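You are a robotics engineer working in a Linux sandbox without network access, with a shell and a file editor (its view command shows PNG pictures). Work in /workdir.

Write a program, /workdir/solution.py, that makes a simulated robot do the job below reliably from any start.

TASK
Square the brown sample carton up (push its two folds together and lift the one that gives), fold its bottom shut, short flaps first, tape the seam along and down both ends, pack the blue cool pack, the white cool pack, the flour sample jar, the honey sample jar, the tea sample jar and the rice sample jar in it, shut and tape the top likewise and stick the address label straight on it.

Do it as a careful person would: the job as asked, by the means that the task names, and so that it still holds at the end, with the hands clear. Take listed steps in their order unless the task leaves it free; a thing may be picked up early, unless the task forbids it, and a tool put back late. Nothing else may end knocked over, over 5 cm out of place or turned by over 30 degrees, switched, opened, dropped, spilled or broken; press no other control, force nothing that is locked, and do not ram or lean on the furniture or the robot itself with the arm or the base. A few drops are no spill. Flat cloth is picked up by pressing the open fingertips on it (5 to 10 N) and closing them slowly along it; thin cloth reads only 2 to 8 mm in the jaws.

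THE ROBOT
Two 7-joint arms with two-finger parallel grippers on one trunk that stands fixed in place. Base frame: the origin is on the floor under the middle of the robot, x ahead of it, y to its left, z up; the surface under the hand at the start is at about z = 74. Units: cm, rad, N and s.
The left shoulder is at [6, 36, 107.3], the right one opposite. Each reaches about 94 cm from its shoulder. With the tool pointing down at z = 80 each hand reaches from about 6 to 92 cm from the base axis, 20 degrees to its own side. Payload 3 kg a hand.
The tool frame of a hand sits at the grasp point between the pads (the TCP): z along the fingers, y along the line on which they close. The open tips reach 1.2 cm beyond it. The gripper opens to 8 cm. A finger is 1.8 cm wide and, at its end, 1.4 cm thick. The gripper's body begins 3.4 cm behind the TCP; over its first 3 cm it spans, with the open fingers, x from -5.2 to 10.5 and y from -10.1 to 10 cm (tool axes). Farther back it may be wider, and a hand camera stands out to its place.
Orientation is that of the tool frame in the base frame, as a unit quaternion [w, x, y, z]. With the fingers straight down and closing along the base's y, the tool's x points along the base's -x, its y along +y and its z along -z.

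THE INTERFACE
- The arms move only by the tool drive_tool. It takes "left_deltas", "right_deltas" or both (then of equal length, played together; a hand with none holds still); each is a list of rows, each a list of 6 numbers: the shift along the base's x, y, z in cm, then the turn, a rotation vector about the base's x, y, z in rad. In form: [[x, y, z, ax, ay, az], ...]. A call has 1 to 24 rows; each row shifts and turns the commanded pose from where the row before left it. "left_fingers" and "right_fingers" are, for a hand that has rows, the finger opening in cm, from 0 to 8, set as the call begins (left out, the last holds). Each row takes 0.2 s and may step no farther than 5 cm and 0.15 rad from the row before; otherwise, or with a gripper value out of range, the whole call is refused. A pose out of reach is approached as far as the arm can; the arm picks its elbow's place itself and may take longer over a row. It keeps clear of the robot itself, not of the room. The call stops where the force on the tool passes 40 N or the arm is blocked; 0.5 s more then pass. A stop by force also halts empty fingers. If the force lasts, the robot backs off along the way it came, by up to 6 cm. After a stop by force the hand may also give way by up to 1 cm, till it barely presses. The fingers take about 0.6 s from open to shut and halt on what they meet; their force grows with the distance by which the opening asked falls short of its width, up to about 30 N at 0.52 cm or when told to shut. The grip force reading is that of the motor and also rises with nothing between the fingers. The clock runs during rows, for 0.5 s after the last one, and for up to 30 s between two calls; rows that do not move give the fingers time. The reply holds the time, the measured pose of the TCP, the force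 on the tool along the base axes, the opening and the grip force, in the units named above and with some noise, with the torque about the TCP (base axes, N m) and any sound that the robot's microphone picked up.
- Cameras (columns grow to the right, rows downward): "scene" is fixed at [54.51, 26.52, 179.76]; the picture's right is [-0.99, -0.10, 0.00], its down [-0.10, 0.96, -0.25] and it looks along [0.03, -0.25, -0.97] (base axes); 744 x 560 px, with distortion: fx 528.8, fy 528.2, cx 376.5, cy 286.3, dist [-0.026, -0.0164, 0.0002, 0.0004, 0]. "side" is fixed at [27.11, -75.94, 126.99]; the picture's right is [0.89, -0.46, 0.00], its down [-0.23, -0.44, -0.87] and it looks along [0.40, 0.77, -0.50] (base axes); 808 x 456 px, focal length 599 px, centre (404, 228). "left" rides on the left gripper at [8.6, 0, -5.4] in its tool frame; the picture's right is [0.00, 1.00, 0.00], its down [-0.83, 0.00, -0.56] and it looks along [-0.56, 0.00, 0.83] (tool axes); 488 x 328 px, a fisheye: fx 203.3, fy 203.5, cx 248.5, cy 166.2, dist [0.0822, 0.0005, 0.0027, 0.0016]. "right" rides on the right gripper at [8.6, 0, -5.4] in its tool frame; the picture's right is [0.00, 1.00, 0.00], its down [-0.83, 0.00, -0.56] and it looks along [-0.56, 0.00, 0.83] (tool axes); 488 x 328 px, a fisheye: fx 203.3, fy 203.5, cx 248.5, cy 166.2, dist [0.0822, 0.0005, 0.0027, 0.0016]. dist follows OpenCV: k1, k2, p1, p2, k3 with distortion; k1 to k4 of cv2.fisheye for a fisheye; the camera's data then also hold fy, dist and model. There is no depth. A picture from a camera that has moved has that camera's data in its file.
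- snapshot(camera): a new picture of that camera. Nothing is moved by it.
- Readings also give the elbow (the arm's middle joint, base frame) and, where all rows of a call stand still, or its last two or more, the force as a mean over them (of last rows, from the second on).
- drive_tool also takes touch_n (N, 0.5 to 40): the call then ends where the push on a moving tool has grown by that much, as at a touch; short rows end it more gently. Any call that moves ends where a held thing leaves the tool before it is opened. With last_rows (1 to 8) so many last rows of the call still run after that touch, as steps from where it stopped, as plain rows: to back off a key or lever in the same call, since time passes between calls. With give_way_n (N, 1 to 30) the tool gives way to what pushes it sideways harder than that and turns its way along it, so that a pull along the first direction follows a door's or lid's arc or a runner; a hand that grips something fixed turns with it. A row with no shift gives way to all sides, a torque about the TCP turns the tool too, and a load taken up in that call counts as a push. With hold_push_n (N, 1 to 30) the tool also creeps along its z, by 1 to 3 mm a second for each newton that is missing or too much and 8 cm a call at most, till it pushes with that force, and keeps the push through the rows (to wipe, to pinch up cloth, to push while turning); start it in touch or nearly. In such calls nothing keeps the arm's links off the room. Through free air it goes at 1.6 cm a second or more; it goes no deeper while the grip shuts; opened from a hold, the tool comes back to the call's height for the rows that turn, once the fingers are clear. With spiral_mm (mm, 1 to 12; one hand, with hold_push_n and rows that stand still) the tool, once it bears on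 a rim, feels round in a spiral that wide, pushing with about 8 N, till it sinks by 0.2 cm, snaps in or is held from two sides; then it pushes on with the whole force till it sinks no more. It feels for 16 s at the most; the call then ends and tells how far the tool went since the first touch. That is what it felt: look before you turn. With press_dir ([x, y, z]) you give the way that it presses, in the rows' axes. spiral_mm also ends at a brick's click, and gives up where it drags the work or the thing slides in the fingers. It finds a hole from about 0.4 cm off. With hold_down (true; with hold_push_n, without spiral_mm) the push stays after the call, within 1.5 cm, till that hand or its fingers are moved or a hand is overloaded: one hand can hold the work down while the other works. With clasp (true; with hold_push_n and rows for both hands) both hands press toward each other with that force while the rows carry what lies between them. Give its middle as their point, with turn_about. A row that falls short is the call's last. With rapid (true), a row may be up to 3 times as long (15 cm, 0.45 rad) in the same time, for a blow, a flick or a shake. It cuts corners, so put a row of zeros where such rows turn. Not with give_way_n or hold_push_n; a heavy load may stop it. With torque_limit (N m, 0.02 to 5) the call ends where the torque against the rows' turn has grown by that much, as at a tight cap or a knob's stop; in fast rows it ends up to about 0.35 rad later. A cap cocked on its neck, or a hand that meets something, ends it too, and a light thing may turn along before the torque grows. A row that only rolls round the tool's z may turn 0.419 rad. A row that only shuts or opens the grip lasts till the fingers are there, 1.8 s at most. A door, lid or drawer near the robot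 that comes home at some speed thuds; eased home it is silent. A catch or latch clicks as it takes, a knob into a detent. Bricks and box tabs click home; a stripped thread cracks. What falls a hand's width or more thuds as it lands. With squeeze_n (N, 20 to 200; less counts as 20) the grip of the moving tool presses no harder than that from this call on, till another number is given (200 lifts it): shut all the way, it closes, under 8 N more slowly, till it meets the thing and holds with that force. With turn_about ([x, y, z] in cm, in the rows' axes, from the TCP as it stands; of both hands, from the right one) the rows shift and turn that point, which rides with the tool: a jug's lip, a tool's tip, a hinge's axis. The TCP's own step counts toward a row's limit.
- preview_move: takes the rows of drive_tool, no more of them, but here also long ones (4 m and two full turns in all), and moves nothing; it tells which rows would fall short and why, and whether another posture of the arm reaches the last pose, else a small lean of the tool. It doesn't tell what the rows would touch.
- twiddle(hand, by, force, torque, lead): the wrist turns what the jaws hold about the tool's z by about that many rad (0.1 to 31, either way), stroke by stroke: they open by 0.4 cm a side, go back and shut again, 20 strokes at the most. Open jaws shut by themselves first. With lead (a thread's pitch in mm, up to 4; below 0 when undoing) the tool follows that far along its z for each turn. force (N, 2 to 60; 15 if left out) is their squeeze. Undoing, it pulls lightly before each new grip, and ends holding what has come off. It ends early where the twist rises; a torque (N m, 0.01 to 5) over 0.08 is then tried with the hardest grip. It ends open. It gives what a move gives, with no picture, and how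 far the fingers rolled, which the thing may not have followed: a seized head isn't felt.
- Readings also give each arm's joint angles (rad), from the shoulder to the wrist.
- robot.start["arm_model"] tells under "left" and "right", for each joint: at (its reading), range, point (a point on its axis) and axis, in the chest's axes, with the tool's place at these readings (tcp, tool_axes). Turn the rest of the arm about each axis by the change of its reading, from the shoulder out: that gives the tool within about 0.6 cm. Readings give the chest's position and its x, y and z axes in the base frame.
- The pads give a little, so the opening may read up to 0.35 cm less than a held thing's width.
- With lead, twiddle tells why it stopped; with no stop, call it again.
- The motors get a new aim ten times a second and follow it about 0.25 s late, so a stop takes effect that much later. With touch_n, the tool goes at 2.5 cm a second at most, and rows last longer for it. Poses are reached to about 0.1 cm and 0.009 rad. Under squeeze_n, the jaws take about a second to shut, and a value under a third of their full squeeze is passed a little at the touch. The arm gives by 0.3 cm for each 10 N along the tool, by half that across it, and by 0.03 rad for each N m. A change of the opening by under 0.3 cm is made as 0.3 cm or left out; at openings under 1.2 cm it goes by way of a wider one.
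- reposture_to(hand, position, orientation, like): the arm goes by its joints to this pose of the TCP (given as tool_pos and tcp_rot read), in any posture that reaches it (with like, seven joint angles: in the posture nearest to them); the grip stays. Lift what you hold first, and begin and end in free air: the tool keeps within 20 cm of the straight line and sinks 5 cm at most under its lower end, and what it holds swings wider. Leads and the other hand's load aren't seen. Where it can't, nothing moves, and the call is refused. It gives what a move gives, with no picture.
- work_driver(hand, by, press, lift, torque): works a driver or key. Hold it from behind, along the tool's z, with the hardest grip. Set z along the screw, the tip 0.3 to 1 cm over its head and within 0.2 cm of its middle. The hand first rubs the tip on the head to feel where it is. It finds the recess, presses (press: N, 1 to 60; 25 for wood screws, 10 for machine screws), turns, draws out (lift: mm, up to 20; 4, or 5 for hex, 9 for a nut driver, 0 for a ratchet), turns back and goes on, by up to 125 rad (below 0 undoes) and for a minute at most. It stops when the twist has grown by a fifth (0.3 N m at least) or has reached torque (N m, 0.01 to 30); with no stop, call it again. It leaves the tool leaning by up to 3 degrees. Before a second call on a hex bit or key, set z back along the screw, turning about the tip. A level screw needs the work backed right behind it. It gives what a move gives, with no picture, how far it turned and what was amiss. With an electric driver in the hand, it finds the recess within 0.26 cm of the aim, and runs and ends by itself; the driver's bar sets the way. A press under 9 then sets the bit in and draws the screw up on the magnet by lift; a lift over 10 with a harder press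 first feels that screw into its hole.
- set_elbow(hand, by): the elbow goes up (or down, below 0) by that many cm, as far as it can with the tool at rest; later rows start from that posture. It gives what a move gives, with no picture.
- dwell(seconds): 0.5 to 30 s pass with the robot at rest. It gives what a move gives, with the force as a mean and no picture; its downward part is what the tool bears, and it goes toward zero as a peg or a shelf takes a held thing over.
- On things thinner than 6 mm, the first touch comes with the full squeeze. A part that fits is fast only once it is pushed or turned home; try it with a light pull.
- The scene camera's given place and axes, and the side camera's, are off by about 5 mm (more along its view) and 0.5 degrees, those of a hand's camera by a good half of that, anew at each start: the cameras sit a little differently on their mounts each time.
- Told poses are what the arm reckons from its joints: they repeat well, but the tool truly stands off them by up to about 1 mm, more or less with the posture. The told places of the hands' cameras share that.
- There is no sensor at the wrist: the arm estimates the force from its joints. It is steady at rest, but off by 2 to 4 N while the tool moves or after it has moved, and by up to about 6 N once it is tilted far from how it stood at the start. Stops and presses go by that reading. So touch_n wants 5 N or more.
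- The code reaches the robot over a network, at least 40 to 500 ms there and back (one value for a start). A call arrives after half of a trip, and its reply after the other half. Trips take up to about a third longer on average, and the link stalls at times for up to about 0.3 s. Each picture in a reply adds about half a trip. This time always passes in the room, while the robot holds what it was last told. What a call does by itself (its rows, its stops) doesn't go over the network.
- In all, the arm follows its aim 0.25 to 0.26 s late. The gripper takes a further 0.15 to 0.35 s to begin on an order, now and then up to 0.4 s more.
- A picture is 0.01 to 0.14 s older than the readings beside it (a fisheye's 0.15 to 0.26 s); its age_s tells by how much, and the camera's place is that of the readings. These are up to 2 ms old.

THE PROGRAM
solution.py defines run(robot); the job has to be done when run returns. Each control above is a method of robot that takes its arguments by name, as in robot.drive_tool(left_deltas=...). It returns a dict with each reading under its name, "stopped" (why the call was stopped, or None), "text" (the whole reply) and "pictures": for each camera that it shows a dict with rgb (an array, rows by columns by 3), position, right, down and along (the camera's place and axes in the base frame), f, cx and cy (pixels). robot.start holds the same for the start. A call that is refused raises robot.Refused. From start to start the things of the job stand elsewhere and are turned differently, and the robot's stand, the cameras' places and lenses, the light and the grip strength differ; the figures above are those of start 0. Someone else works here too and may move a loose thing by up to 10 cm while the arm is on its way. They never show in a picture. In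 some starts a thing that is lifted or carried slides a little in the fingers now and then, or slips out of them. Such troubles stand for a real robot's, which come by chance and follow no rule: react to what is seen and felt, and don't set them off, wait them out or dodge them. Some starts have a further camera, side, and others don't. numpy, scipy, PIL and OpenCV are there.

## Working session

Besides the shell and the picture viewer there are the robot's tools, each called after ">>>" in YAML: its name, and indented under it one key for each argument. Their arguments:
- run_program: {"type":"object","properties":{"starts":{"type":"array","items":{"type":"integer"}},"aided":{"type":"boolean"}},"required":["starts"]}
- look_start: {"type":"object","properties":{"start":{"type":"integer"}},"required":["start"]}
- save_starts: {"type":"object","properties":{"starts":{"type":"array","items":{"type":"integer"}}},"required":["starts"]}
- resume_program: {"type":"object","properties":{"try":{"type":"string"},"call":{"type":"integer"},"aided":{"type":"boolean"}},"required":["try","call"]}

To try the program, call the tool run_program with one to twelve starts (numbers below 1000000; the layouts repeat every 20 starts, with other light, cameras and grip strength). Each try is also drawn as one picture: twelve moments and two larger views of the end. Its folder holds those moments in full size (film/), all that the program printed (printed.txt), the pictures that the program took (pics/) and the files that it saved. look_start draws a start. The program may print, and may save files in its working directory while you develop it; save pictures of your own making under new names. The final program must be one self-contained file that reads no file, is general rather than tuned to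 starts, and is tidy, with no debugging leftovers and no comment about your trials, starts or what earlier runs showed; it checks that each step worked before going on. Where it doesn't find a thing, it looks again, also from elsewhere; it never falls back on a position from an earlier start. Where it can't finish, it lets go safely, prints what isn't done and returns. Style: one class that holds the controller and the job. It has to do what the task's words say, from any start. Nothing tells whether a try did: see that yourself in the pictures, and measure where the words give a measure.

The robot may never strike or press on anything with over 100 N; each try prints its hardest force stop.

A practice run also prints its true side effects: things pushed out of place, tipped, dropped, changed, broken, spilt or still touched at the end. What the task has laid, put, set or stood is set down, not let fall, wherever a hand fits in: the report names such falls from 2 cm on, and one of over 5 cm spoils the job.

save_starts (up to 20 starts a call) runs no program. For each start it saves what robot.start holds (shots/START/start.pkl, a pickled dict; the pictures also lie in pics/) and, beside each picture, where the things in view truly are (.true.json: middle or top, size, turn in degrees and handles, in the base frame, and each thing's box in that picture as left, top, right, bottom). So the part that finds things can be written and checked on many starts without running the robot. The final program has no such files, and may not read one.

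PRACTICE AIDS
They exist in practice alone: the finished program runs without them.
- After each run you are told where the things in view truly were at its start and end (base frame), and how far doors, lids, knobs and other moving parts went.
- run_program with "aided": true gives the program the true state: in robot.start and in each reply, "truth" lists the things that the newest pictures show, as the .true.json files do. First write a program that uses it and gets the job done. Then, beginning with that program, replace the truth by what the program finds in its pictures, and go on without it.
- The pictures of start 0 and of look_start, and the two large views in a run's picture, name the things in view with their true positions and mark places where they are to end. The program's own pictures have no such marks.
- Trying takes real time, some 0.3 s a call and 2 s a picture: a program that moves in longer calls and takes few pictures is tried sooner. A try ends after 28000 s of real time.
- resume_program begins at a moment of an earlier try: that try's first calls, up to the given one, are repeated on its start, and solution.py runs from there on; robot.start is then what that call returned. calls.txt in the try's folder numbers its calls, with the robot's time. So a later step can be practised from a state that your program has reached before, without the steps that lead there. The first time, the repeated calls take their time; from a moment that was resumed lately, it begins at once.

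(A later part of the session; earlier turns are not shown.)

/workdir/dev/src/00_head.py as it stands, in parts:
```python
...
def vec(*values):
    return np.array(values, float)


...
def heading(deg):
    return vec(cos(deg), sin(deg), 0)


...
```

View /workdir/v/a.png

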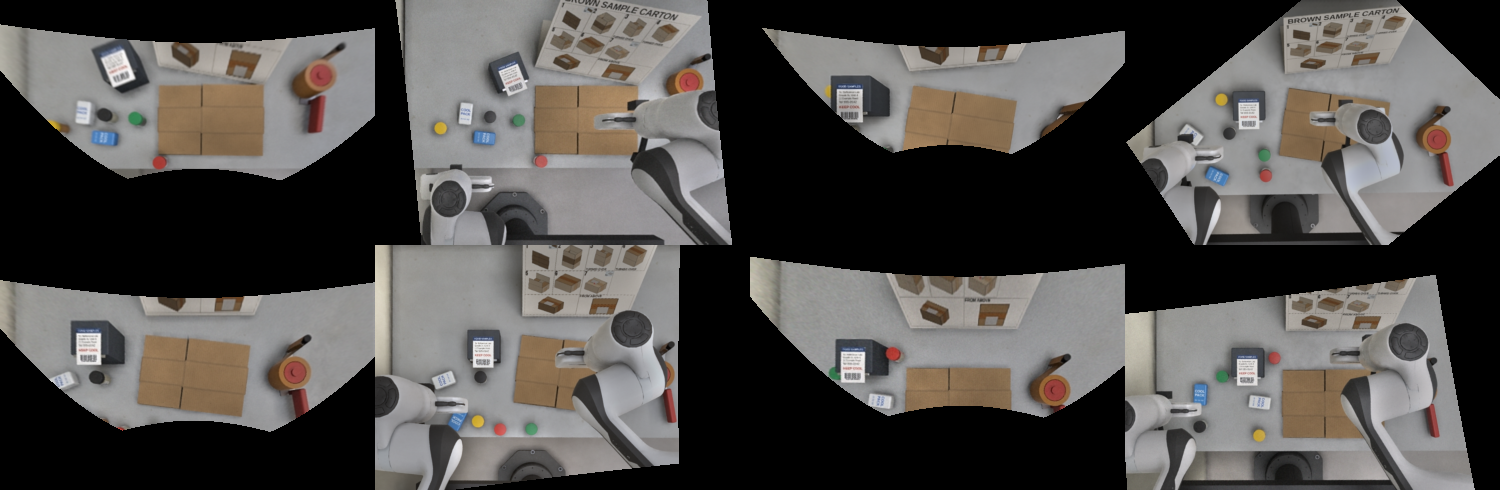

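```bash
cd /workdir/dev; ls src; wc -l src/*
```

```text
00_head.py
10_ctl.py
15_cam.py
30_work.py
60_job.py
80_dev.py
82_truth.py
89_run.py
   60 src/00_head.py
  108 src/10_ctl.py
   62 src/15_cam.py
  269 src/30_work.py
   16 src/60_job.py
   69 src/80_dev.py
   16 src/82_truth.py
    2 src/89_run.py
  602 total
```

```bash
cd /workdir/dev; cat src/00_head.py src/10_ctl.py src/15_cam.py
```

```text
"""Erects a flat carton, tapes its bottom, packs it, tapes its top and labels it. Units: cm, degrees, N."""
import cv2
import numpy as np
from scipy import ndimage, optimize
from scipy.spatial.transform import Rotation

X, Y, Z = np.eye(3)
HANDS = ('left', 'right')
TABLE = 74.0
LONG, SHORT = 12.2, 8.7         # from the carton's middle to the middle of an end wall, of a side wall
CARD, FLAP = .35, 8.6           # the card's thickness, a flap's length
BOTTOM_UP, TOP_UP = 92.9, 84.6  # height of the shut face with the carton upside down, upright
WORK, TAPE = 90, 20             # heading of the carton's long axis for packing, for taping
CHART, CELL = ((14, 112), (-84, 66)), .2  # the stretch of the table top that is charted, and how finely


def vec(*values):
    return np.array(values, float)


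def unit(v):
    return np.asarray(v, float) / np.linalg.norm(v)


def sin(deg):
    return np.sin(np.radians(deg))


def cos(deg):
    return np.cos(np.radians(deg))


def rot(axis, deg):
    return Rotation.from_rotvec(unit(axis) * np.radians(deg)).as_matrix()


def heading(deg):
    return vec(cos(deg), sin(deg), 0)


def bearing(v):
    return float(np.degrees(np.arctan2(v[1], v[0])))


def frame(z, x):
    """The tool's axes with the fingers along z and the camera's side toward x."""
    z = unit(z)
    x = unit(x - z * (x @ z))
    return np.column_stack([x, np.cross(z, x), z])


def leaning(side, deg, camera):
    """The tool's axes with the fingers down and the wrist leaning toward a side."""
    return frame(-Z * cos(deg) - side * sin(deg), camera)


class Trouble(Exception):
    """A step did not work."""


class Packer:
    def __init__(self, robot):
        self.robot = robot
        self.now = robot.start
        self.aim = {hand: self.pose(hand) for hand in HANDS}
        self.middle, self.yaw = None, WORK
        self.level = BOTTOM_UP

    # ------------------------------------------------------------------ moving and feeling

    def pose(self, hand):
        w, x, y, z = self.now[hand + '_tcp_rot']
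        return vec(*self.now[hand + '_tool_pos']), Rotation.from_quat([x, y, z, w]).as_matrix()

    def force(self, hand):
        return vec(*self.now[hand + '_force'])

    def width(self, hand):
        return self.now[hand + '_gripper_width']

    def call(self, name, **args):
        reply = getattr(self.robot, name)(**args)
        if 'left_tool_pos' in reply:
            self.now = reply
        return reply

    def move(self, left=None, right=None, step=4., turn=.14, grip=None, **options):
        """Drives the hands through equally many poses; None in a pose keeps that part. Tells why it stopped."""
        paths = {hand: path for hand, path in zip(HANDS, (left, right)) if path}
        rows, ends = {hand: [] for hand in paths}, {hand: [] for hand in paths}
        last = dict(self.aim)
        for poses in zip(*paths.values()):
            legs = {}
            for hand, (p, axes) in zip(paths, poses):
                p0, axes0 = last[hand]
                last[hand] = (p0 if p is None else p, axes0 if axes is None else axes)
                legs[hand] = (p0, axes0, last[hand][0] - p0, Rotation.from_matrix(last[hand][1] @ axes0.T).as_rotvec())
            count = max(1, *(int(np.ceil(max(np.linalg.norm(shift) / step, np.linalg.norm(spin) / turn) - 1e-6))
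                             for _, _, shift, spin in legs.values()))
            for hand, (p0, axes0, shift, spin) in legs.items():
                for k in range(1, count + 1):
                    rows[hand].append((np.r_[shift, spin] / count).tolist())
                    ends[hand].append((p0 + shift * k / count,
                                       Rotation.from_rotvec(spin * k / count).as_matrix() @ axes0))
        fingers = {hand + '_fingers': float(width) for hand, width in (grip or {}).items()}
        for first in range(0, len(next(iter(rows.values()))), 24):
            reply = self.call('drive_tool', **{hand + '_deltas': rows[hand][first:first + 24] for hand in paths},
                              **fingers, **options)
            lost = reply['stopped'] or 'out of reach' in reply['text'] or 'hold_push_n' in options
            for hand in paths:
                self.aim[hand] = self.pose(hand) if lost else ends[hand][first:first + 24][-1]
            if reply['stopped']:
                return reply['stopped']
        return None

    def go(self, hand, *poses, width=None, **options):
        return self.move(**{hand: poses}, grip=None if width is None else {hand: width}, **options)

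    def shift(self, hand, by, **options):
        return self.go(hand, (self.aim[hand][0] + by, None), **options)

    def both(self, poses, **options):
        return self.move([pair[0] for pair in poses], [pair[1] for pair in poses], **options)

    def grip(self, hand, width, **options):
        self.go(hand, *[(None, None)] * 4, width=width, **options)
        return self.width(hand)

    def wait(self, seconds):
        self.call('dwell', seconds=seconds)

    def press(self, hand, way, newtons, reach, stiffness=45., rest=None):
        """Moves along a way in short steps till the hand pushes that hard. Tells whether it does."""
        rest = self.force(hand) if rest is None else rest
        gone = 0
        for _ in range(int(reach / .15) + 1):
            lacking = newtons + (self.force(hand) - rest) @ way
            if lacking < 1 or gone >= reach:
                break
            step = float(np.clip(lacking / stiffness, .08, .4))
            self.go(hand, (self.aim[hand][0] + step * way, None), (None, None))
            gone += step
        return newtons + (self.force(hand) - rest) @ way < 1

    def retire(self, *hands):
        """Lifts hands clear and takes them to the side, fingers down."""
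        paths = {}
        for hand in hands:
            p, side = self.aim[hand][0], 1 if hand == 'left' else -1
            high = max(p[2], 110)
            paths[hand] = [(vec(p[0], p[1], high), None), (vec(45, 38 * side, 110), frame(-Z, -X))]
        self.move(**paths)

    # ------------------------------------------------------------------ the carton's frame

    @property
    def along(self):
        """The carton's long axis, toward its left or far end."""
        return heading(self.yaw)

    @property
    def across(self):
        """The carton's short axis, toward its near or left side."""
        return heading(self.yaw + 90)

    def at(self, along, across, z):
        return vec(*self.middle[:2], z) + along * self.along + across * self.across

    # ------------------------------------------------------------------ seeing

    @staticmethod
    def pixels(picture, points):
        """Where points of the base frame lie in a picture; nan behind the camera."""
        offset = points - np.asarray(picture['position'])
        x, y, z = (offset @ np.asarray(picture[axis]) for axis in ('right', 'down', 'along'))
        k = picture.get('dist', np.zeros(5))
        if picture.get('model') == 'fisheye':
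            radius = np.hypot(x, y) + 1e-9
            angle = np.arctan2(radius, z)
            gain = angle * np.polyval([*k[3::-1], 1], angle ** 2) / radius
            u, v = x * gain, y * gain
        else:
            z = np.where(z > 1, z, np.nan)
            x, y = x / z, y / z
            square = np.where(x * x + y * y < 1.2, x * x + y * y, np.nan)
            gain = np.polyval([k[4], k[1], k[0], 1], square)
            u = x * gain + 2 * k[2] * x * y + k[3] * (square + 2 * x * x)
            v = y * gain + 2 * k[3] * x * y + k[2] * (square + 2 * y * y)
        return picture['f'] * u + picture['cx'], picture.get('fy', picture['f']) * v + picture['cy']

    def chart(self, picture):
        """The picture as it falls on the table top, with colours relative to the top's own.

        The chart's rows run along x and its columns along y.
        """
        x, y = np.meshgrid(*(np.arange(low, high, CELL) for low, high in CHART), indexing='ij')
        u, v = (np.nan_to_num(p, nan=-9).astype(np.float32)
                for p in self.pixels(picture, np.dstack([x, y, np.full_like(x, TABLE)])))
        rows, columns = picture['rgb'].shape[:2]
        seen = (u > 1) & (u < columns - 2) & (v > 1) & (v < rows - 2)
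        if picture.get('model') == 'fisheye':
            seen &= (v < .66 * rows) & (np.hypot(u - columns / 2, v - rows / 2) < .47 * columns)
        rgb = cv2.GaussianBlur(cv2.remap(picture['rgb'], u, v, cv2.INTER_CUBIC).astype(np.float32), (0, 0), .8) + 2
        light = rgb.mean(axis=2)
        tint = rgb / light[..., None]
        grey = seen & (np.abs(tint - 1).max(axis=2) < .16) & (light > 50) & (x > 42) & (y > -75) & (y < 48)
        if grey.sum() < 500:
            raise Trouble('the table is not in view')
        own = np.median(tint[grey], axis=0)
        grey = seen & (np.abs(tint - own).max(axis=2) < .05) & (light > .7 * np.median(light[grey]))
        coarse = np.where(grey, light, np.nan)[::10, ::10]
        nearest = ndimage.distance_transform_edt(np.isnan(coarse), return_distances=False, return_indices=True)
        ground = ndimage.gaussian_filter(ndimage.median_filter(coarse[tuple(nearest)], 11), 1.5)
        rgb /= own * cv2.resize(ground, light.shape[::-1])[..., None]
        return {'eye': np.asarray(picture['position']), 'rgb': rgb, 'seen': seen}

    @staticmethod
    def cells(chart, points):
        """Where points of the base frame lie in a chart, as rows and columns."""
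        eye = chart['eye']
        fallen = eye + (points - eye) * ((eye[2] - TABLE) / (eye[2] - points[..., 2]))[..., None]
        return (fallen[..., :2] - np.array(CHART)[:, 0]) / CELL

    @staticmethod
    def place(chart, cell, z):
        """The point at that height which lies at a row and column of a chart."""
        eye = chart['eye']
        fallen = vec(*(np.asarray(cell) * CELL + np.array(CHART)[:, 0]), TABLE)
        return eye + (fallen - eye) * (eye[2] - z) / (eye[2] - TABLE)
```

```bash
cd /workdir/dev; cat src/30_work.py src/60_job.py
```

```text
    # ------------------------------------------------------------------ squaring up and turning over

    def square_up(self):
        """Pushes the two folds together, lifts the right one and bends the tube past square, so that it rests square."""
        fold, axis = self.find_flat()
        left = np.cross(Z, axis)

        def stop(p, lean=6):
            axes = leaning(left, lean, left)
            return p - axes @ vec(-.9, 0, 1.2), axes

        def lifter(p):
            axes = leaning(-left, 7, -axis)
            return p - axes @ vec(0, -4, 1.2), axes

        def squeeze():
            return (self.force('left') - self.force('right')) @ left / 2 - rest

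        def corner(angle):
            return -(23.7 + 17 * cos(angle) + .4 * sin(angle)) * left + 17 * sin(angle) * Z

        near, far = fold + .6 * left + .38 * Z, fold - 41.8 * left + .85 * Z
        self.both([(stop(near + 22 * Z), lifter(far + 22 * Z)), (stop(near + 3 * Z), lifter(far + 3 * Z))],
                  grip={'left': 4, 'right': 8})
        self.both([(stop(near), lifter(far))], step=1)
        rest = 0
        rest = squeeze()
        for _ in range(14):
            near, far = near - .1 * left, far + .1 * left
            self.both([(stop(near), lifter(far))] * 2)
            if squeeze() > 5:
                break
        else:
            raise Trouble('the two folds were not felt')
        far = far + 3 * Z + .15 * left
        self.both([(stop(near), lifter(far))], step=.6)
        for _ in range(4):
            far = far + .2 * left
            self.both([(stop(near), lifter(far))] * 2)
            if squeeze() > 28:
                raise Trouble('the fold does not give')
        path = []
        for angle in range(20, 81, 5):
            foot = near - (.1 + np.interp(angle, [30, 75], [0, 12])) * left + np.interp(angle, [20, 35], [0, 1.2]) * Z
            path.append((stop(foot, np.interp(angle, [40, 75], [6, 28])), lifter(foot + corner(angle))))
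        self.both(path, step=2)
        angle, edge = 82., foot + corner(82) - Z
        self.both([(stop(foot - .4 * Z, 28), lifter(edge))], step=.5)
        if not self.press('right', -Z, 12, 2.5, rest=0 * Z):
            raise Trouble('the tube did not open')
        edge = edge + self.aim['right'][0] - lifter(edge)[0]
        base = edge[2] + .35 - 17 * sin(angle)
        self.shift('left', left, step=.25)
        clear = self.aim['left'][0]
        self.go('left', (clear + 8 * Z, None), (clear + 16 * left + 25 * Z, leaning(left, 0, left)))

        def swing(start, end):
            return 17 * ((cos(start) - cos(end)) * left + (sin(end) - sin(start)) * Z)

        for _ in range(16):
            ahead = min(angle + 4, 135)
            outward = sin(angle) * Z - cos(angle) * left
            surplus = self.force('right') @ outward - np.interp(angle, [95, 125], [13, 6])
            edge = edge + swing(angle, ahead) + np.clip(surplus / 60, -.15, .3) * outward
            self.go('right', lifter(edge), lifter(edge))
            angle = ahead
            if angle > 115:
                p, axes = self.pose('right')
                height = (p + axes @ vec(0, -4, 1.2))[2] - base + .35 * cos(angle)
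                angle = 180 - np.degrees(np.arcsin(min(1, height / 17)))
            if angle > 134:
                break
        self.wait(16)
        back = [lifter(edge + swing(angle, to) + .6 * Z) for to in np.linspace(angle, 100, 7)]
        self.go('right', *back, (back[-1][0] + 6 * Z - 3 * left, None), step=2)
        self.middle, self.yaw = foot - 12.5 * left, bearing(left)

    def roll_over(self, axis, half, centre, size, grasp, roll, to, yaw=0.):
        """Clasps the carton between the fingertips of both hands and sets it down turned by a right angle.

        It is clasped along the axis at the grasp point; size is its half length across that axis and its half height.
        """
        def hands(point, gap, angle, swivel=0.):
            pair = []
            for outward in (axis, -axis):
                axes = rot(Z, swivel) @ rot(axis, angle) @ leaning(outward, 80, Z)
                pair.append((point + rot(Z, swivel) @ outward * gap - axes @ vec(.9, 0, 1.2), axes))
            return pair

        def squeeze():
            return (self.force('left') - self.force('right')) @ axis / 2

        high = vec(*grasp[:2], max(grasp[2] + 6, min(self.aim[hand][0][2] for hand in HANDS)))
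        self.both([hands(high, half + 5, roll), hands(grasp, half + 3, roll)], grip={'left': 3, 'right': 3})
        rest, gap = squeeze(), half + .2
        self.both([hands(grasp, gap, roll)], step=.8)
        for _ in range(6):
            gap -= .22
            self.both([hands(grasp, gap, roll)] * 2)
            if squeeze() - rest > 6.5:
                break
        else:
            raise Trouble('the carton was not felt between the hands')
        path = []
        for part in np.linspace(0, 1, 10):
            middle = centre + part * (to - centre)
            middle[2] = TABLE + size[0] * sin(90 * part) + size[1] * cos(90 * part) + 1.2
            point = middle + rot(Z, yaw * part) @ rot(axis, 90 * part) @ (grasp - centre)
            path.append(hands(point, gap, roll + 90 * part, yaw * part))
        self.both(path, step=2)
        point = point - 1.1 * Z
        self.both([hands(point, gap, roll + 90, yaw)] * 2, step=.4)
        self.both([hands(point, gap + 1, roll + 90, yaw), hands(point, gap + 4, roll + 90, yaw)], step=1)
        self.middle, self.yaw = to, self.yaw + yaw

    def stand_up(self):
        """Stands the tube on its top flaps."""
        self.roll_over(self.along, LONG + CARD / 2, self.at(0, 0, TABLE + 8.85), (13.6, 8.85),
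                       self.at(0, 3, TABLE + 15), -45, self.work_place, WORK - self.yaw)
        self.move(*[[(self.aim[hand][0] + 18 * Z, None)] for hand in HANDS])

    def turn_upright(self):
        """Rolls the carton over an end onto its taped bottom."""
        half, middle = SHORT + CARD / 2, self.middle
        self.roll_over(self.across, half, self.at(0, 0, TABLE + 9.45), (12.4, 9.45), self.at(-4, 0, 90), -45, middle)
        self.roll_over(self.across, half, self.at(0, 0, TABLE + 12.4), (9.45, 12.4), self.at(.5, 0, 92.5), -90, middle)
        self.move(*[[(self.aim[hand][0] + 20 * Z, None)] for hand in HANDS])
        self.level = TOP_UP

    def swivel(self, to, yaw):
        """Takes the open carton by a long flap and slides it to another place and heading."""
        def holding(height):
            return self.at(0, -SHORT, self.level + height), frame(-Z, -self.along)

        self.go('right', (vec(*self.aim['right'][0][:2], max(self.aim['right'][0][2], self.level + 16)), None),
                holding(16), width=5)
        self.go('right', holding(6.6), step=2)
        if not .1 < self.grip('right', 0) < .8:
            raise Trouble('the long flap is not in the fingers')
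        start, first, path = self.middle, self.yaw, []
        for part in np.linspace(0, 1, 10):
            self.middle, self.yaw = start + part * (to - start), first + part * (yaw - first)
            path.append(holding(6.65))
        self.go('right', *path, turn=.08, step=1.5)
        self.grip('right', 5)
        self.go('right', holding(16))

    # ------------------------------------------------------------------ folding

    def on_flap(self, hinge, outward, angle, radius, lean, camera, width=8.):
        """The pose in which the inner finger of an open hand lies on a flap that is folded in by that angle."""
        flap, normal = Z * cos(angle) - outward * sin(angle), outward * cos(angle) + Z * sin(angle)
        axes = leaning(outward, lean, camera)
        tip = hinge + radius * flap + normal * (CARD / 2 + .7 * abs(cos(lean + angle)))
        return tip - axes @ vec(0, -(width / 2 + .7) * np.sign(axes[:, 1] @ outward), 1.2), axes

    def fold_short_flaps(self, depth):
        """Bends both short flaps well past level, since they spring back."""
        def hands(angle, off=0., up=0.):
            lean = np.interp(angle, [45, 100, 150], [35, 15, 8])
            return [self.on_flap(self.at(end * (LONG + off), -2.7, self.level - .6 + up), end * self.along,
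                                 angle, 4.2, lean, self.across) for end in (1, -1)]

        self.both([hands(0, 8, 14), hands(0, 6), hands(0, 1.5)], grip={'left': 8, 'right': 8})
        self.both([hands(angle) for angle in np.linspace(0, depth, 20)], step=1)
        self.wait(11)
        self.both([hands(angle) for angle in np.linspace(depth, 60, 6)] + [hands(50, 5, 3), hands(50, 6, 14)], step=2)

    def on_long_flap(self, side, along, angle, off=0., up=0., radius=5., lean=40.):
        hinge = self.at(along, side * (SHORT + off), self.level - .2 + up)
        return self.on_flap(hinge, side * self.across, angle, radius, lean, -self.along)

    def fold_long_flaps(self):
        """Folds both long flaps at once, so that their pushes cancel. They spring back part of the way."""
        def hands(angle, off=0., up=0.):
            return [self.on_long_flap(side, 0, angle, off, up) for side in (1, -1)]

        self.both([hands(0, 7, 14), hands(0, 5), hands(0, 1.5)], grip={'left': 8, 'right': 8})
        self.both([hands(angle) for angle in np.linspace(0, 94, 19)], step=1.2)
        self.wait(3)
        self.both([hands(70), hands(50), hands(45, 2, 2), hands(45, 8, 10)], step=2)

    def hold_seam(self):
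        """The left hand presses both long flaps down at the near end, a finger on each."""
        axes = leaning(-self.along, 9, -self.along)

        def holder(height):
            return self.at(-8.8, 0, self.level + height) - axes @ vec(.9, 0, 1.2), axes

        self.go('left', holder(12), holder(7), (None, None), width=6)
        rest = self.force('left')
        self.go('left', holder(.1), (None, None), step=.8)
        if not self.press('left', -Z, 19, 1.2, rest=rest):
            raise Trouble('the long flaps are not under the left hand')

    # ------------------------------------------------------------------ taping

    def take_gun(self):
        handle, nose = self.find_gun()
        axes = frame(-Z, -nose)
        self.gun_place = (handle + 4.5 * nose, axes)
        self.go('right', (vec(*self.aim['right'][0][:2], 108), None), (vec(*self.gun_place[0][:2], 100), axes), width=6)
        self.go('right', self.gun_place, step=2.5)
        if not 1.8 < self.grip('right', 0) < 2.5:
            raise Trouble('the tape gun is not in the fingers')

    def put_gun(self):
        p, axes = self.gun_place
        self.go('right', (vec(*p[:2], 105), axes), (p + 3 * Z, axes), step=3, turn=.1)
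        self.go('right', (p + .1 * Z, axes), step=.7)
        self.grip('right', 6)
        self.shift('right', 25 * Z)

    def gun_at(self, along, height, pitch):
        """The pose that puts the gun's roller there on the seam's plane, with the handle raised by that angle."""
        nose = cos(pitch) * self.along - sin(pitch) * Z
        back = sin(pitch) * self.along + cos(pitch) * Z
        return self.at(along, 0, self.level + height) - 18.76 * nose + 3.08 * back, frame(np.cross(back, nose), -nose)

    def tape_seam(self):
        """Rolls the tape up the far end, along the seam and down the near end, and cuts it there."""
        end, roller = LONG + CARD / 2, 1.2
        self.shift('right', 3 * Z, step=1)
        self.shift('right', 30 * Z, step=3)
        _, upright = self.gun_at(0, 0, 86)
        aside = self.gun_at(6, 4, 86)[0] - 18 * self.across
        self.go('right', (aside, upright), self.gun_at(end + 3.5, 4, 86), self.gun_at(end + 3.5, -5.5, 86),
                step=3, turn=.1)
        self.go('right', self.gun_at(end + 2, -5.5, 86), (None, None), (None, None), step=.5)
        rest = self.force('right')
        if not self.press('right', -self.along, 6, 3, stiffness=12, rest=rest):
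            raise Trouble('the roller does not meet the far end')
        far = end + 2 + (self.aim['right'][0] - self.gun_at(end + 2, -5.5, 86)[0]) @ self.along
        top = .85
        self.note('far', far - end)
        for z in (-3, 0):
            self.go('right', self.gun_at(far, z, 86), step=.6)
        self.go('right', *[self.gun_at(end + (far - end) * cos(a), top * sin(a), 86) for a in (25, 50, 70, 90)], step=.3)
        for k in (2, 5, 8):
            self.go('right', self.gun_at(end - k, top, 88), step=.6)
        self.hold_side()
        for k, pitch in ((12, 70), (18, 52), (2 * end, 42)):
            self.go('right', self.gun_at(end - k, np.interp(pitch, [42, 88], [.3, top]), pitch), step=1, turn=.06)
        self.go('right', *[self.gun_at(-end - .6 * sin(a), .3 * cos(a), 42) for a in (25, 50, 70, 90)], step=.3)
        for z in (-1.5, -3.5, -5.5):
            self.go('right', self.gun_at(-end - .6, z, 42), step=.6)
        for pitch in (48, 52, 56, 60):
            self.go('right', self.gun_at(-end - .6, -5.5, pitch), turn=.04)
            if 'snap' in self.now['text']:
                break
        else:
            raise Trouble('the tape was not cut')
        self.go('right', self.gun_at(-end - 3, -5, pitch), self.gun_at(-end - 3, 5, pitch), step=1.5)
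        self.shift('right', -18 * self.across + 6 * self.along)
        self.shift('left', 3 * Z, step=1.5)

    def hold_side(self):
        """The tape now holds the flaps; the left hand makes way for the gun and holds the carton by its edge."""
        axes = leaning(self.across, 12, self.across)

        def holder(along, across, height):
            return self.at(along, across, self.level + height) - axes @ vec(.9, 0, 1.2), axes

        self.shift('left', 2 * Z, step=.7)
        self.go('left', (self.aim['left'][0] + 6 * self.across, None), holder(-7, 11, 2), holder(0, 8.3, 2),
                holder(0, 8.3, .5), (None, None), width=8, step=3)
        if not self.press('left', -Z, 15, 1.5):
            raise Trouble('the carton is not under the left hand')

    # ------------------------------------------------------------------ the job

    def steps(self):
        return [
            ('survey', self.survey),
            ('square', self.square_up),
            ('stand', self.stand_up),
            ('short', lambda: self.fold_short_flaps(150)),
            ('swivel', lambda: (self.retire('left'), self.swivel(self.tape_place, TAPE))),
            ('long', lambda: (self.fold_long_flaps(), self.retire('right'), self.hold_seam())),
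            ('gun', self.take_gun),
            ('tape', self.tape_seam),
            ('putgun', self.put_gun),
            ('flip', self.turn_upright),
        ]
```

```bash
cd /workdir/dev; cat src/80_dev.py src/82_truth.py src/89_run.py b vis.py lg
```

```text
import pickle, base64, time, json
np.set_printoptions(precision=2, suppress=True, linewidth=200)
_LOG = open('log.txt', 'w')
def print(*a, **k):
    _LOG.write(' '.join(str(x) for x in a) + '\n'); _LOG.flush()
class Dev(Packer):
    n = 0; stops = 0; stage = ''; shots = 0
    def note(self, *a): print('   note', *a)
    def T(self, name, reply=None):
        for t in (reply or self.now).get('truth') or []:
            if t['name'].endswith(name): return t
    def brief(self):
        o = []
        for t in self.now.get('truth') or []:
            n = t['name'].replace('brown sample carton', '').strip()
            if 'moves' in t:
                k = ''.join(w[0] if w != 'back' else 'k' for w in n.split()[:2])
                if abs(t['now']) > 1.5 and k not in ('kw', 'rw'): o.append(k + f"={t['now']:.0f}")
            elif n == '': o.append(f"C{t['centre']}y{t['yaw']:.0f}t{t['tilt']}")
        return ' '.join(sorted(o))
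    def call(self, name, **args):
        if self.n - self.base > CFG.get('budget', 900) or self.stops > 5: raise SystemExit('budget')
        r = super().call(name, **args); self.n += 1
        self.stops += 'passed its limit' in str(r.get('stopped')) or 'blocked' in str(r.get('stopped'))
        if name == 'snapshot':
            self.shots += 1
            pickle.dump({'pic': r['pictures'][args['camera']], 'read': {k: v for k, v in self.now.items() if k != 'pictures'}, 'truth': r.get('truth'), 'box': (self.middle, self.yaw, self.level)},
                        open(f"{self.n:03d}_{self.stage}_{args['camera']}.pkl", 'wb'))
            return r
        out = f"[{self.n}] {r['t']:.0f}s {self.stage}"
        for h in HANDS:
            if h + '_deltas' in args or name != 'drive_tool':
                q = np.array(r[h + '_joint angles']); rg = np.array(self.robot.start['arm_model'][h]['range']) if 'arm_model' in self.robot.start else None
                mg = np.minimum(q - LO, HI - q)
                out += f" {h[0].upper()}{self.pose(h)[0].round(1).tolist()} F{self.force(h).round(0).astype(int).tolist()} w{self.width(h):.1f}"
                if mg.min() < .2: out += f" !q{mg.argmin() + 1}:{q[mg.argmin()]:.2f}"
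        out += ' ' + self.brief()
        for line in r['text'].split('\n'):
            if line and not line.startswith(('t:', 'left_', 'right_', 'chest', 'left joints allow', 'right joints allow', 'stops so far')): out += ' | ' + line[:170]
        print(out.replace(', ', ',').replace('heard: ', '~'))
        return r
    def snap(self, camera):
        try: return self.call('snapshot', camera=camera)
        except self.robot.Refused: return self.call('snapshot', camera='scene')
    def true_box(self):
        t = self.T('inside', self.snap('scene'))
        if t: print('   box believed', self.middle[:2], round(self.yaw, 1), 'true', t['top'], t['yaw'] % 180)
        return t
    def run(self):
        self.base = 0; first = None
        if CFG.get('state'):
            st = pickle.loads(base64.b64decode(CFG['state'])); self.__dict__.update(st); self.base = self.n; first = st['stage']
        try:
            for name, step in self.steps():
                if first and name != first: continue
                first = None; self.stage = name
                st = {k: v for k, v in self.__dict__.items() if k not in ('robot', 'now', 'base')}
                pickle.dump(st, open(f'state_{name}.pkl', 'wb'))
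                print(f'== {name} at call {self.n}', 'qL', np.round(self.now['left_joint angles'], 1), 'qR', np.round(self.now['right_joint angles'], 1))
                step()
                if name in CFG.get('check', ()): self.true_box()
                if name == CFG.get('until'): break
        except Trouble as e:
            print('TROUBLE', e)
        except Exception:
            import traceback; print(traceback.format_exc())
        self.stage = 'end'; self.snap('side')
LO = np.array([-2.86, -1.73, -2.86, .1, -2.86, -.58, -3.65]); HI = np.array([2.86, 1.73, 2.86, 3.04, 2.86, 3.12, 2.08])
class Dev(Dev):
    def survey(self):
        self.retire('left', 'right')
        r = self.snap('scene'); t = self.T('carton', r)
        self.flat = t
        left = heading(t['yaw'] + 180); c = vec(*t['centre'][:2], TABLE) - 8.5 * left
        y = float(np.clip(c[1], -20, -8))
        self.work_place = vec(max(54, t['centre'][0] - 5), y, TABLE)
        self.tape_place = vec(50 if t['centre'][0] < 45 else 57, y, TABLE)
    def find_flat(self):
        t = self.flat; left = heading(t['yaw'] + 180)
        return vec(*t['centre'][:2], TABLE) + 12.05 * left, heading(t['yaw'] + 90)
    def find_gun(self):
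        self.go('right', (vec(52, -48, 110), frame(-Z, -X))); t = self.T('tape gun', self.snap('right')) or self.T('tape gun', self.snap('side')); print('   gun', t)
        u = heading(t['yaw']); v = np.cross(Z, u)
        return vec(*t['centre'][:2], 76.9) - 9.28 * u - 1.81 * v, u
def run(robot):
    Dev(robot).run()
#!/usr/bin/env python3
"""build solution.py: ./b [final] [notruth] [from=RUN:STAGE] [until=STAGE] [check=a,b] [x=extra.py]"""
import sys, glob, base64, pickle, py_compile
a = dict((x.split('=', 1) + [1])[:2] for x in sys.argv[1:])
fs = sorted(glob.glob('/workdir/dev/src/*.py')); num = lambda f: int(f.split('/')[-1][:2])
src = ''.join(open(f).read() for f in fs if num(f) < 80)
if 'final' in a: src = src.rstrip() + '\n\n\ndef run(robot):\n    Packer(robot).run()\n'
else:
    cfg = {k: a[k] for k in ('until',) if k in a}; cfg['check'] = a.get('check', '').split(',')
    if 'budget' in a: cfg['budget'] = int(a['budget'])
    if 'from' in a:
        r, st = a['from'].split(':'); d = glob.glob(f'/workdir/runs/{r}*')[0]; raw = open(f'{d}/state_{st}.pkl', 'rb').read()
        cfg['state'] = base64.b64encode(raw).decode(); print('resume', d.split('/')[-1], 'call', pickle.loads(raw).get('n', 0))
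    src += f'\nCFG = {cfg!r}\n' + open('/workdir/dev/src/80_dev.py').read()
    if 'notruth' not in a: src += open('/workdir/dev/src/82_truth.py').read()
    if 'x' in a: src += open('/workdir/dev/' + a['x']).read()
    src += open('/workdir/dev/src/89_run.py').read()
open('/workdir/solution.py', 'w').write(src); py_compile.compile('/workdir/solution.py', doraise=True)
import glob,pickle,json,numpy as np,cv2,time
exec(''.join(open(f).read() for f in sorted(glob.glob('/workdir/dev/src/*.py')) if int(f.split('/')[-1][:2])<80))
np.set_printoptions(precision=2,suppress=True,linewidth=200)
P=Packer.__new__(Packer)
def shot(i):
    st=pickle.load(open(f'/workdir/shots/{i}/start.pkl','rb')); T={}
    for f in glob.glob(f'/workdir/shots/{i}/pics/*.true.json'):
        for t in json.load(open(f))['things']: T[t['name']]=t
    return st['pictures'],T
def show(ims,cols,name='a'):
    ims=[np.clip(i,0,255).astype(np.uint8) for i in ims]; ims=[np.dstack([i]*3) if i.ndim==2 else i for i in ims]
    while len(ims)%cols: ims.append(0*ims[0])
    cv2.imwrite(f'/workdir/v/{name}.png',np.vstack([np.hstack(ims[k:k+cols]) for k in range(0,len(ims),cols)])[...,::-1])
#!/bin/bash
d=$(ls -d /workdir/runs/*/ | tail -${2:-1} | head -1); echo $d; tail -${3:-70} $d/log.txt | cut -c1-${1:-200}; tail -5 $d/printed.txt
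```

```bash
cd /workdir/dev; cat > x9.py <<'EOF'
class Dev(Dev):
    def find_gun(self):
        u = heading(10); v = np.cross(Z, u)
        return vec(60.9, -52.1, 76.9) - 9.28 * u - 1.81 * v, u
EOF
./b from=031:gun x=x9.py until=putgun check=tape,putgun; ls ../runs | tail -5; ls ../runs/031_start9
```

```text
resume 031_start9 call 80
029_start17
029_start2
029_start9
030_start9
031_start9
080_long_scene.pkl
082_gun_right.pkl
083_gun_side.pkl
084_end_side.pkl
calls.txt
film
film.png
log.txt
pics
printed.txt
solution.py
state_gun.pkl
state_long.pkl
```

>>> resume_program:
  try: "031_start9"
  call: 80
  aided: true

```text
start 9: the program ran to its end; ended at 220 s after 40 calls; force stops 0; side effects: out carton front bottom is still touched; out gun is still touched; picture: runs/032_start9/film.png
truly, at the start (base frame, cm): brown sample carton middle [59.0, -8.5, 74.2], turned -90.0 degrees; blue cool pack middle [45.9, 35.7, 75.2], turned -120.0 degrees; brown sample carton inside top [54.5, -8.5, 82.8], turned -90.0 degrees; white cool pack middle [57.3, 36.7, 75.2], turned -44.0 degrees; flour sample jar middle [48.5, 10.0, 76.0], turned -102.0 degrees; honey sample jar middle [44.9, 18.2, 76.0], turned 13.0 degrees; tea sample jar middle [57.0, 10.0, 76.0], turned -75.0 degrees; rice sample jar middle [44.9, 26.5, 76.0], turned 106.0 degrees; address label middle [72.0, 16.5, 81.5], turned -90.0 degrees; brown sample carton left bottom flap middle [50.0, -5.0, 74.9], turned to 0.0 degrees (shut 90.0, open 0.0); brown sample carton front bottom flap middle [49.6, -8.5, 74.2], turned to 0.0 degrees (shut 90.0, open 0.0); brown sample carton left wall middle [59.0, -5.0, 74.9], turned to 2.0 degrees (shut 90.0, open 0.0); brown sample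 carton back bottom flap middle [49.6, -25.5, 75.2], turned to 0.0 degrees (shut 90.0, open 0.0); brown sample carton left top flap middle [68.0, -5.0, 74.9], turned to 0.0 degrees (shut 90.0, open 0.0); brown sample carton back wall middle [59.0, -25.5, 75.2], turned to 178.0 degrees (shut 90.0, open 0.0); brown sample carton front top flap middle [68.4, -8.5, 74.2], turned to 0.0 degrees (shut 90.0, open 0.0)
truly, at the end (base frame, cm): brown sample carton middle [54.5, -9.0, 87.6], turned -160.0 degrees; blue cool pack middle [45.9, 35.7, 75.2], turned -120.0 degrees; brown sample carton inside top [57.5, -17.2, 92.1], turned -160.0 degrees; white cool pack middle [57.3, 36.7, 75.2], turned -44.0 degrees; flour sample jar middle [48.5, 10.0, 76.0], turned -102.0 degrees; honey sample jar middle [44.9, 18.2, 76.0], turned 13.0 degrees; tea sample jar middle [56.9, 11.1, 76.0], turned -67.0 degrees; rice sample jar middle [44.9, 26.5, 76.0], turned 106.0 degrees; address label middle [72.0, 16.5, 81.5], turned -90.0 degrees; brown sample carton front bottom flap middle [56.0, -13.1, 92.7], turned to 90.3 degrees (shut 90.0, open 0.0); red tape gun middle [43.3, -22.4, 105.2], turned 20.0 degrees; brown sample carton left bottom flap middle [64.6, -14.4, 92.3], turned to 90.2 degrees (shut 90.0, open 0.0); brown sample carton right bottom flap middle [50.0, -20.1, 92.3], turned to 90.2 degrees (shut 90.0, open 0.0); brown sample carton back bottom flap middle [58.6, -21.4, 92.7], turned to 90.3 degrees (shut 90.0, open 0.0); brown sample carton right wall middle [45.9, -21.5, 87.6], turned to 88.5 degrees (shut 90.0, open 0.0); brown sample carton left wall middle [68.7, -13.0, 87.6], turned to 88.5 degrees (shut 90.0, open 0.0)
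truly, parts that move: brown sample carton left bottom flap turns from 90 (shut) to 0 (open) degrees: 0 at the start, 0 to 90.2 on the way, 90.2 at the end; brown sample carton front bottom flap turns from 90 (shut) to 0 (open) degrees: 0 at the start, 0 to 90.3 on the way, 90.3 at the end; brown sample carton left wall turns from 90 (shut) to 0 (open) degrees: 2 at the start, 2 to 89.4 on the way, 88.5 at the end; brown sample carton back bottom flap turns from 90 (shut) to 0 (open) degrees: 0 at the start, -0.1 to 90.3 on the way, 90.3 at the end; brown sample carton left top flap turns from 90 (shut) to 0 (open) degrees: 0 at the start, 0 to 0 on the way, 0 at the end; brown sample carton back wall turns from 90 (shut) to 0 (open) degrees: 178 at the start, 90.6 to 178 on the way, 91.5 at the end; brown sample carton front top flap turns from 90 (shut) to 0 (open) degrees: 0 at the start, 0 to 0.9 on the way, 0.6 at the end; brown sample carton right bottom flap turns from 90 (shut) to 0 (open) degrees: 89.7 at the start, 89.7 to 90.2 on the way, 90.2 at the end
```

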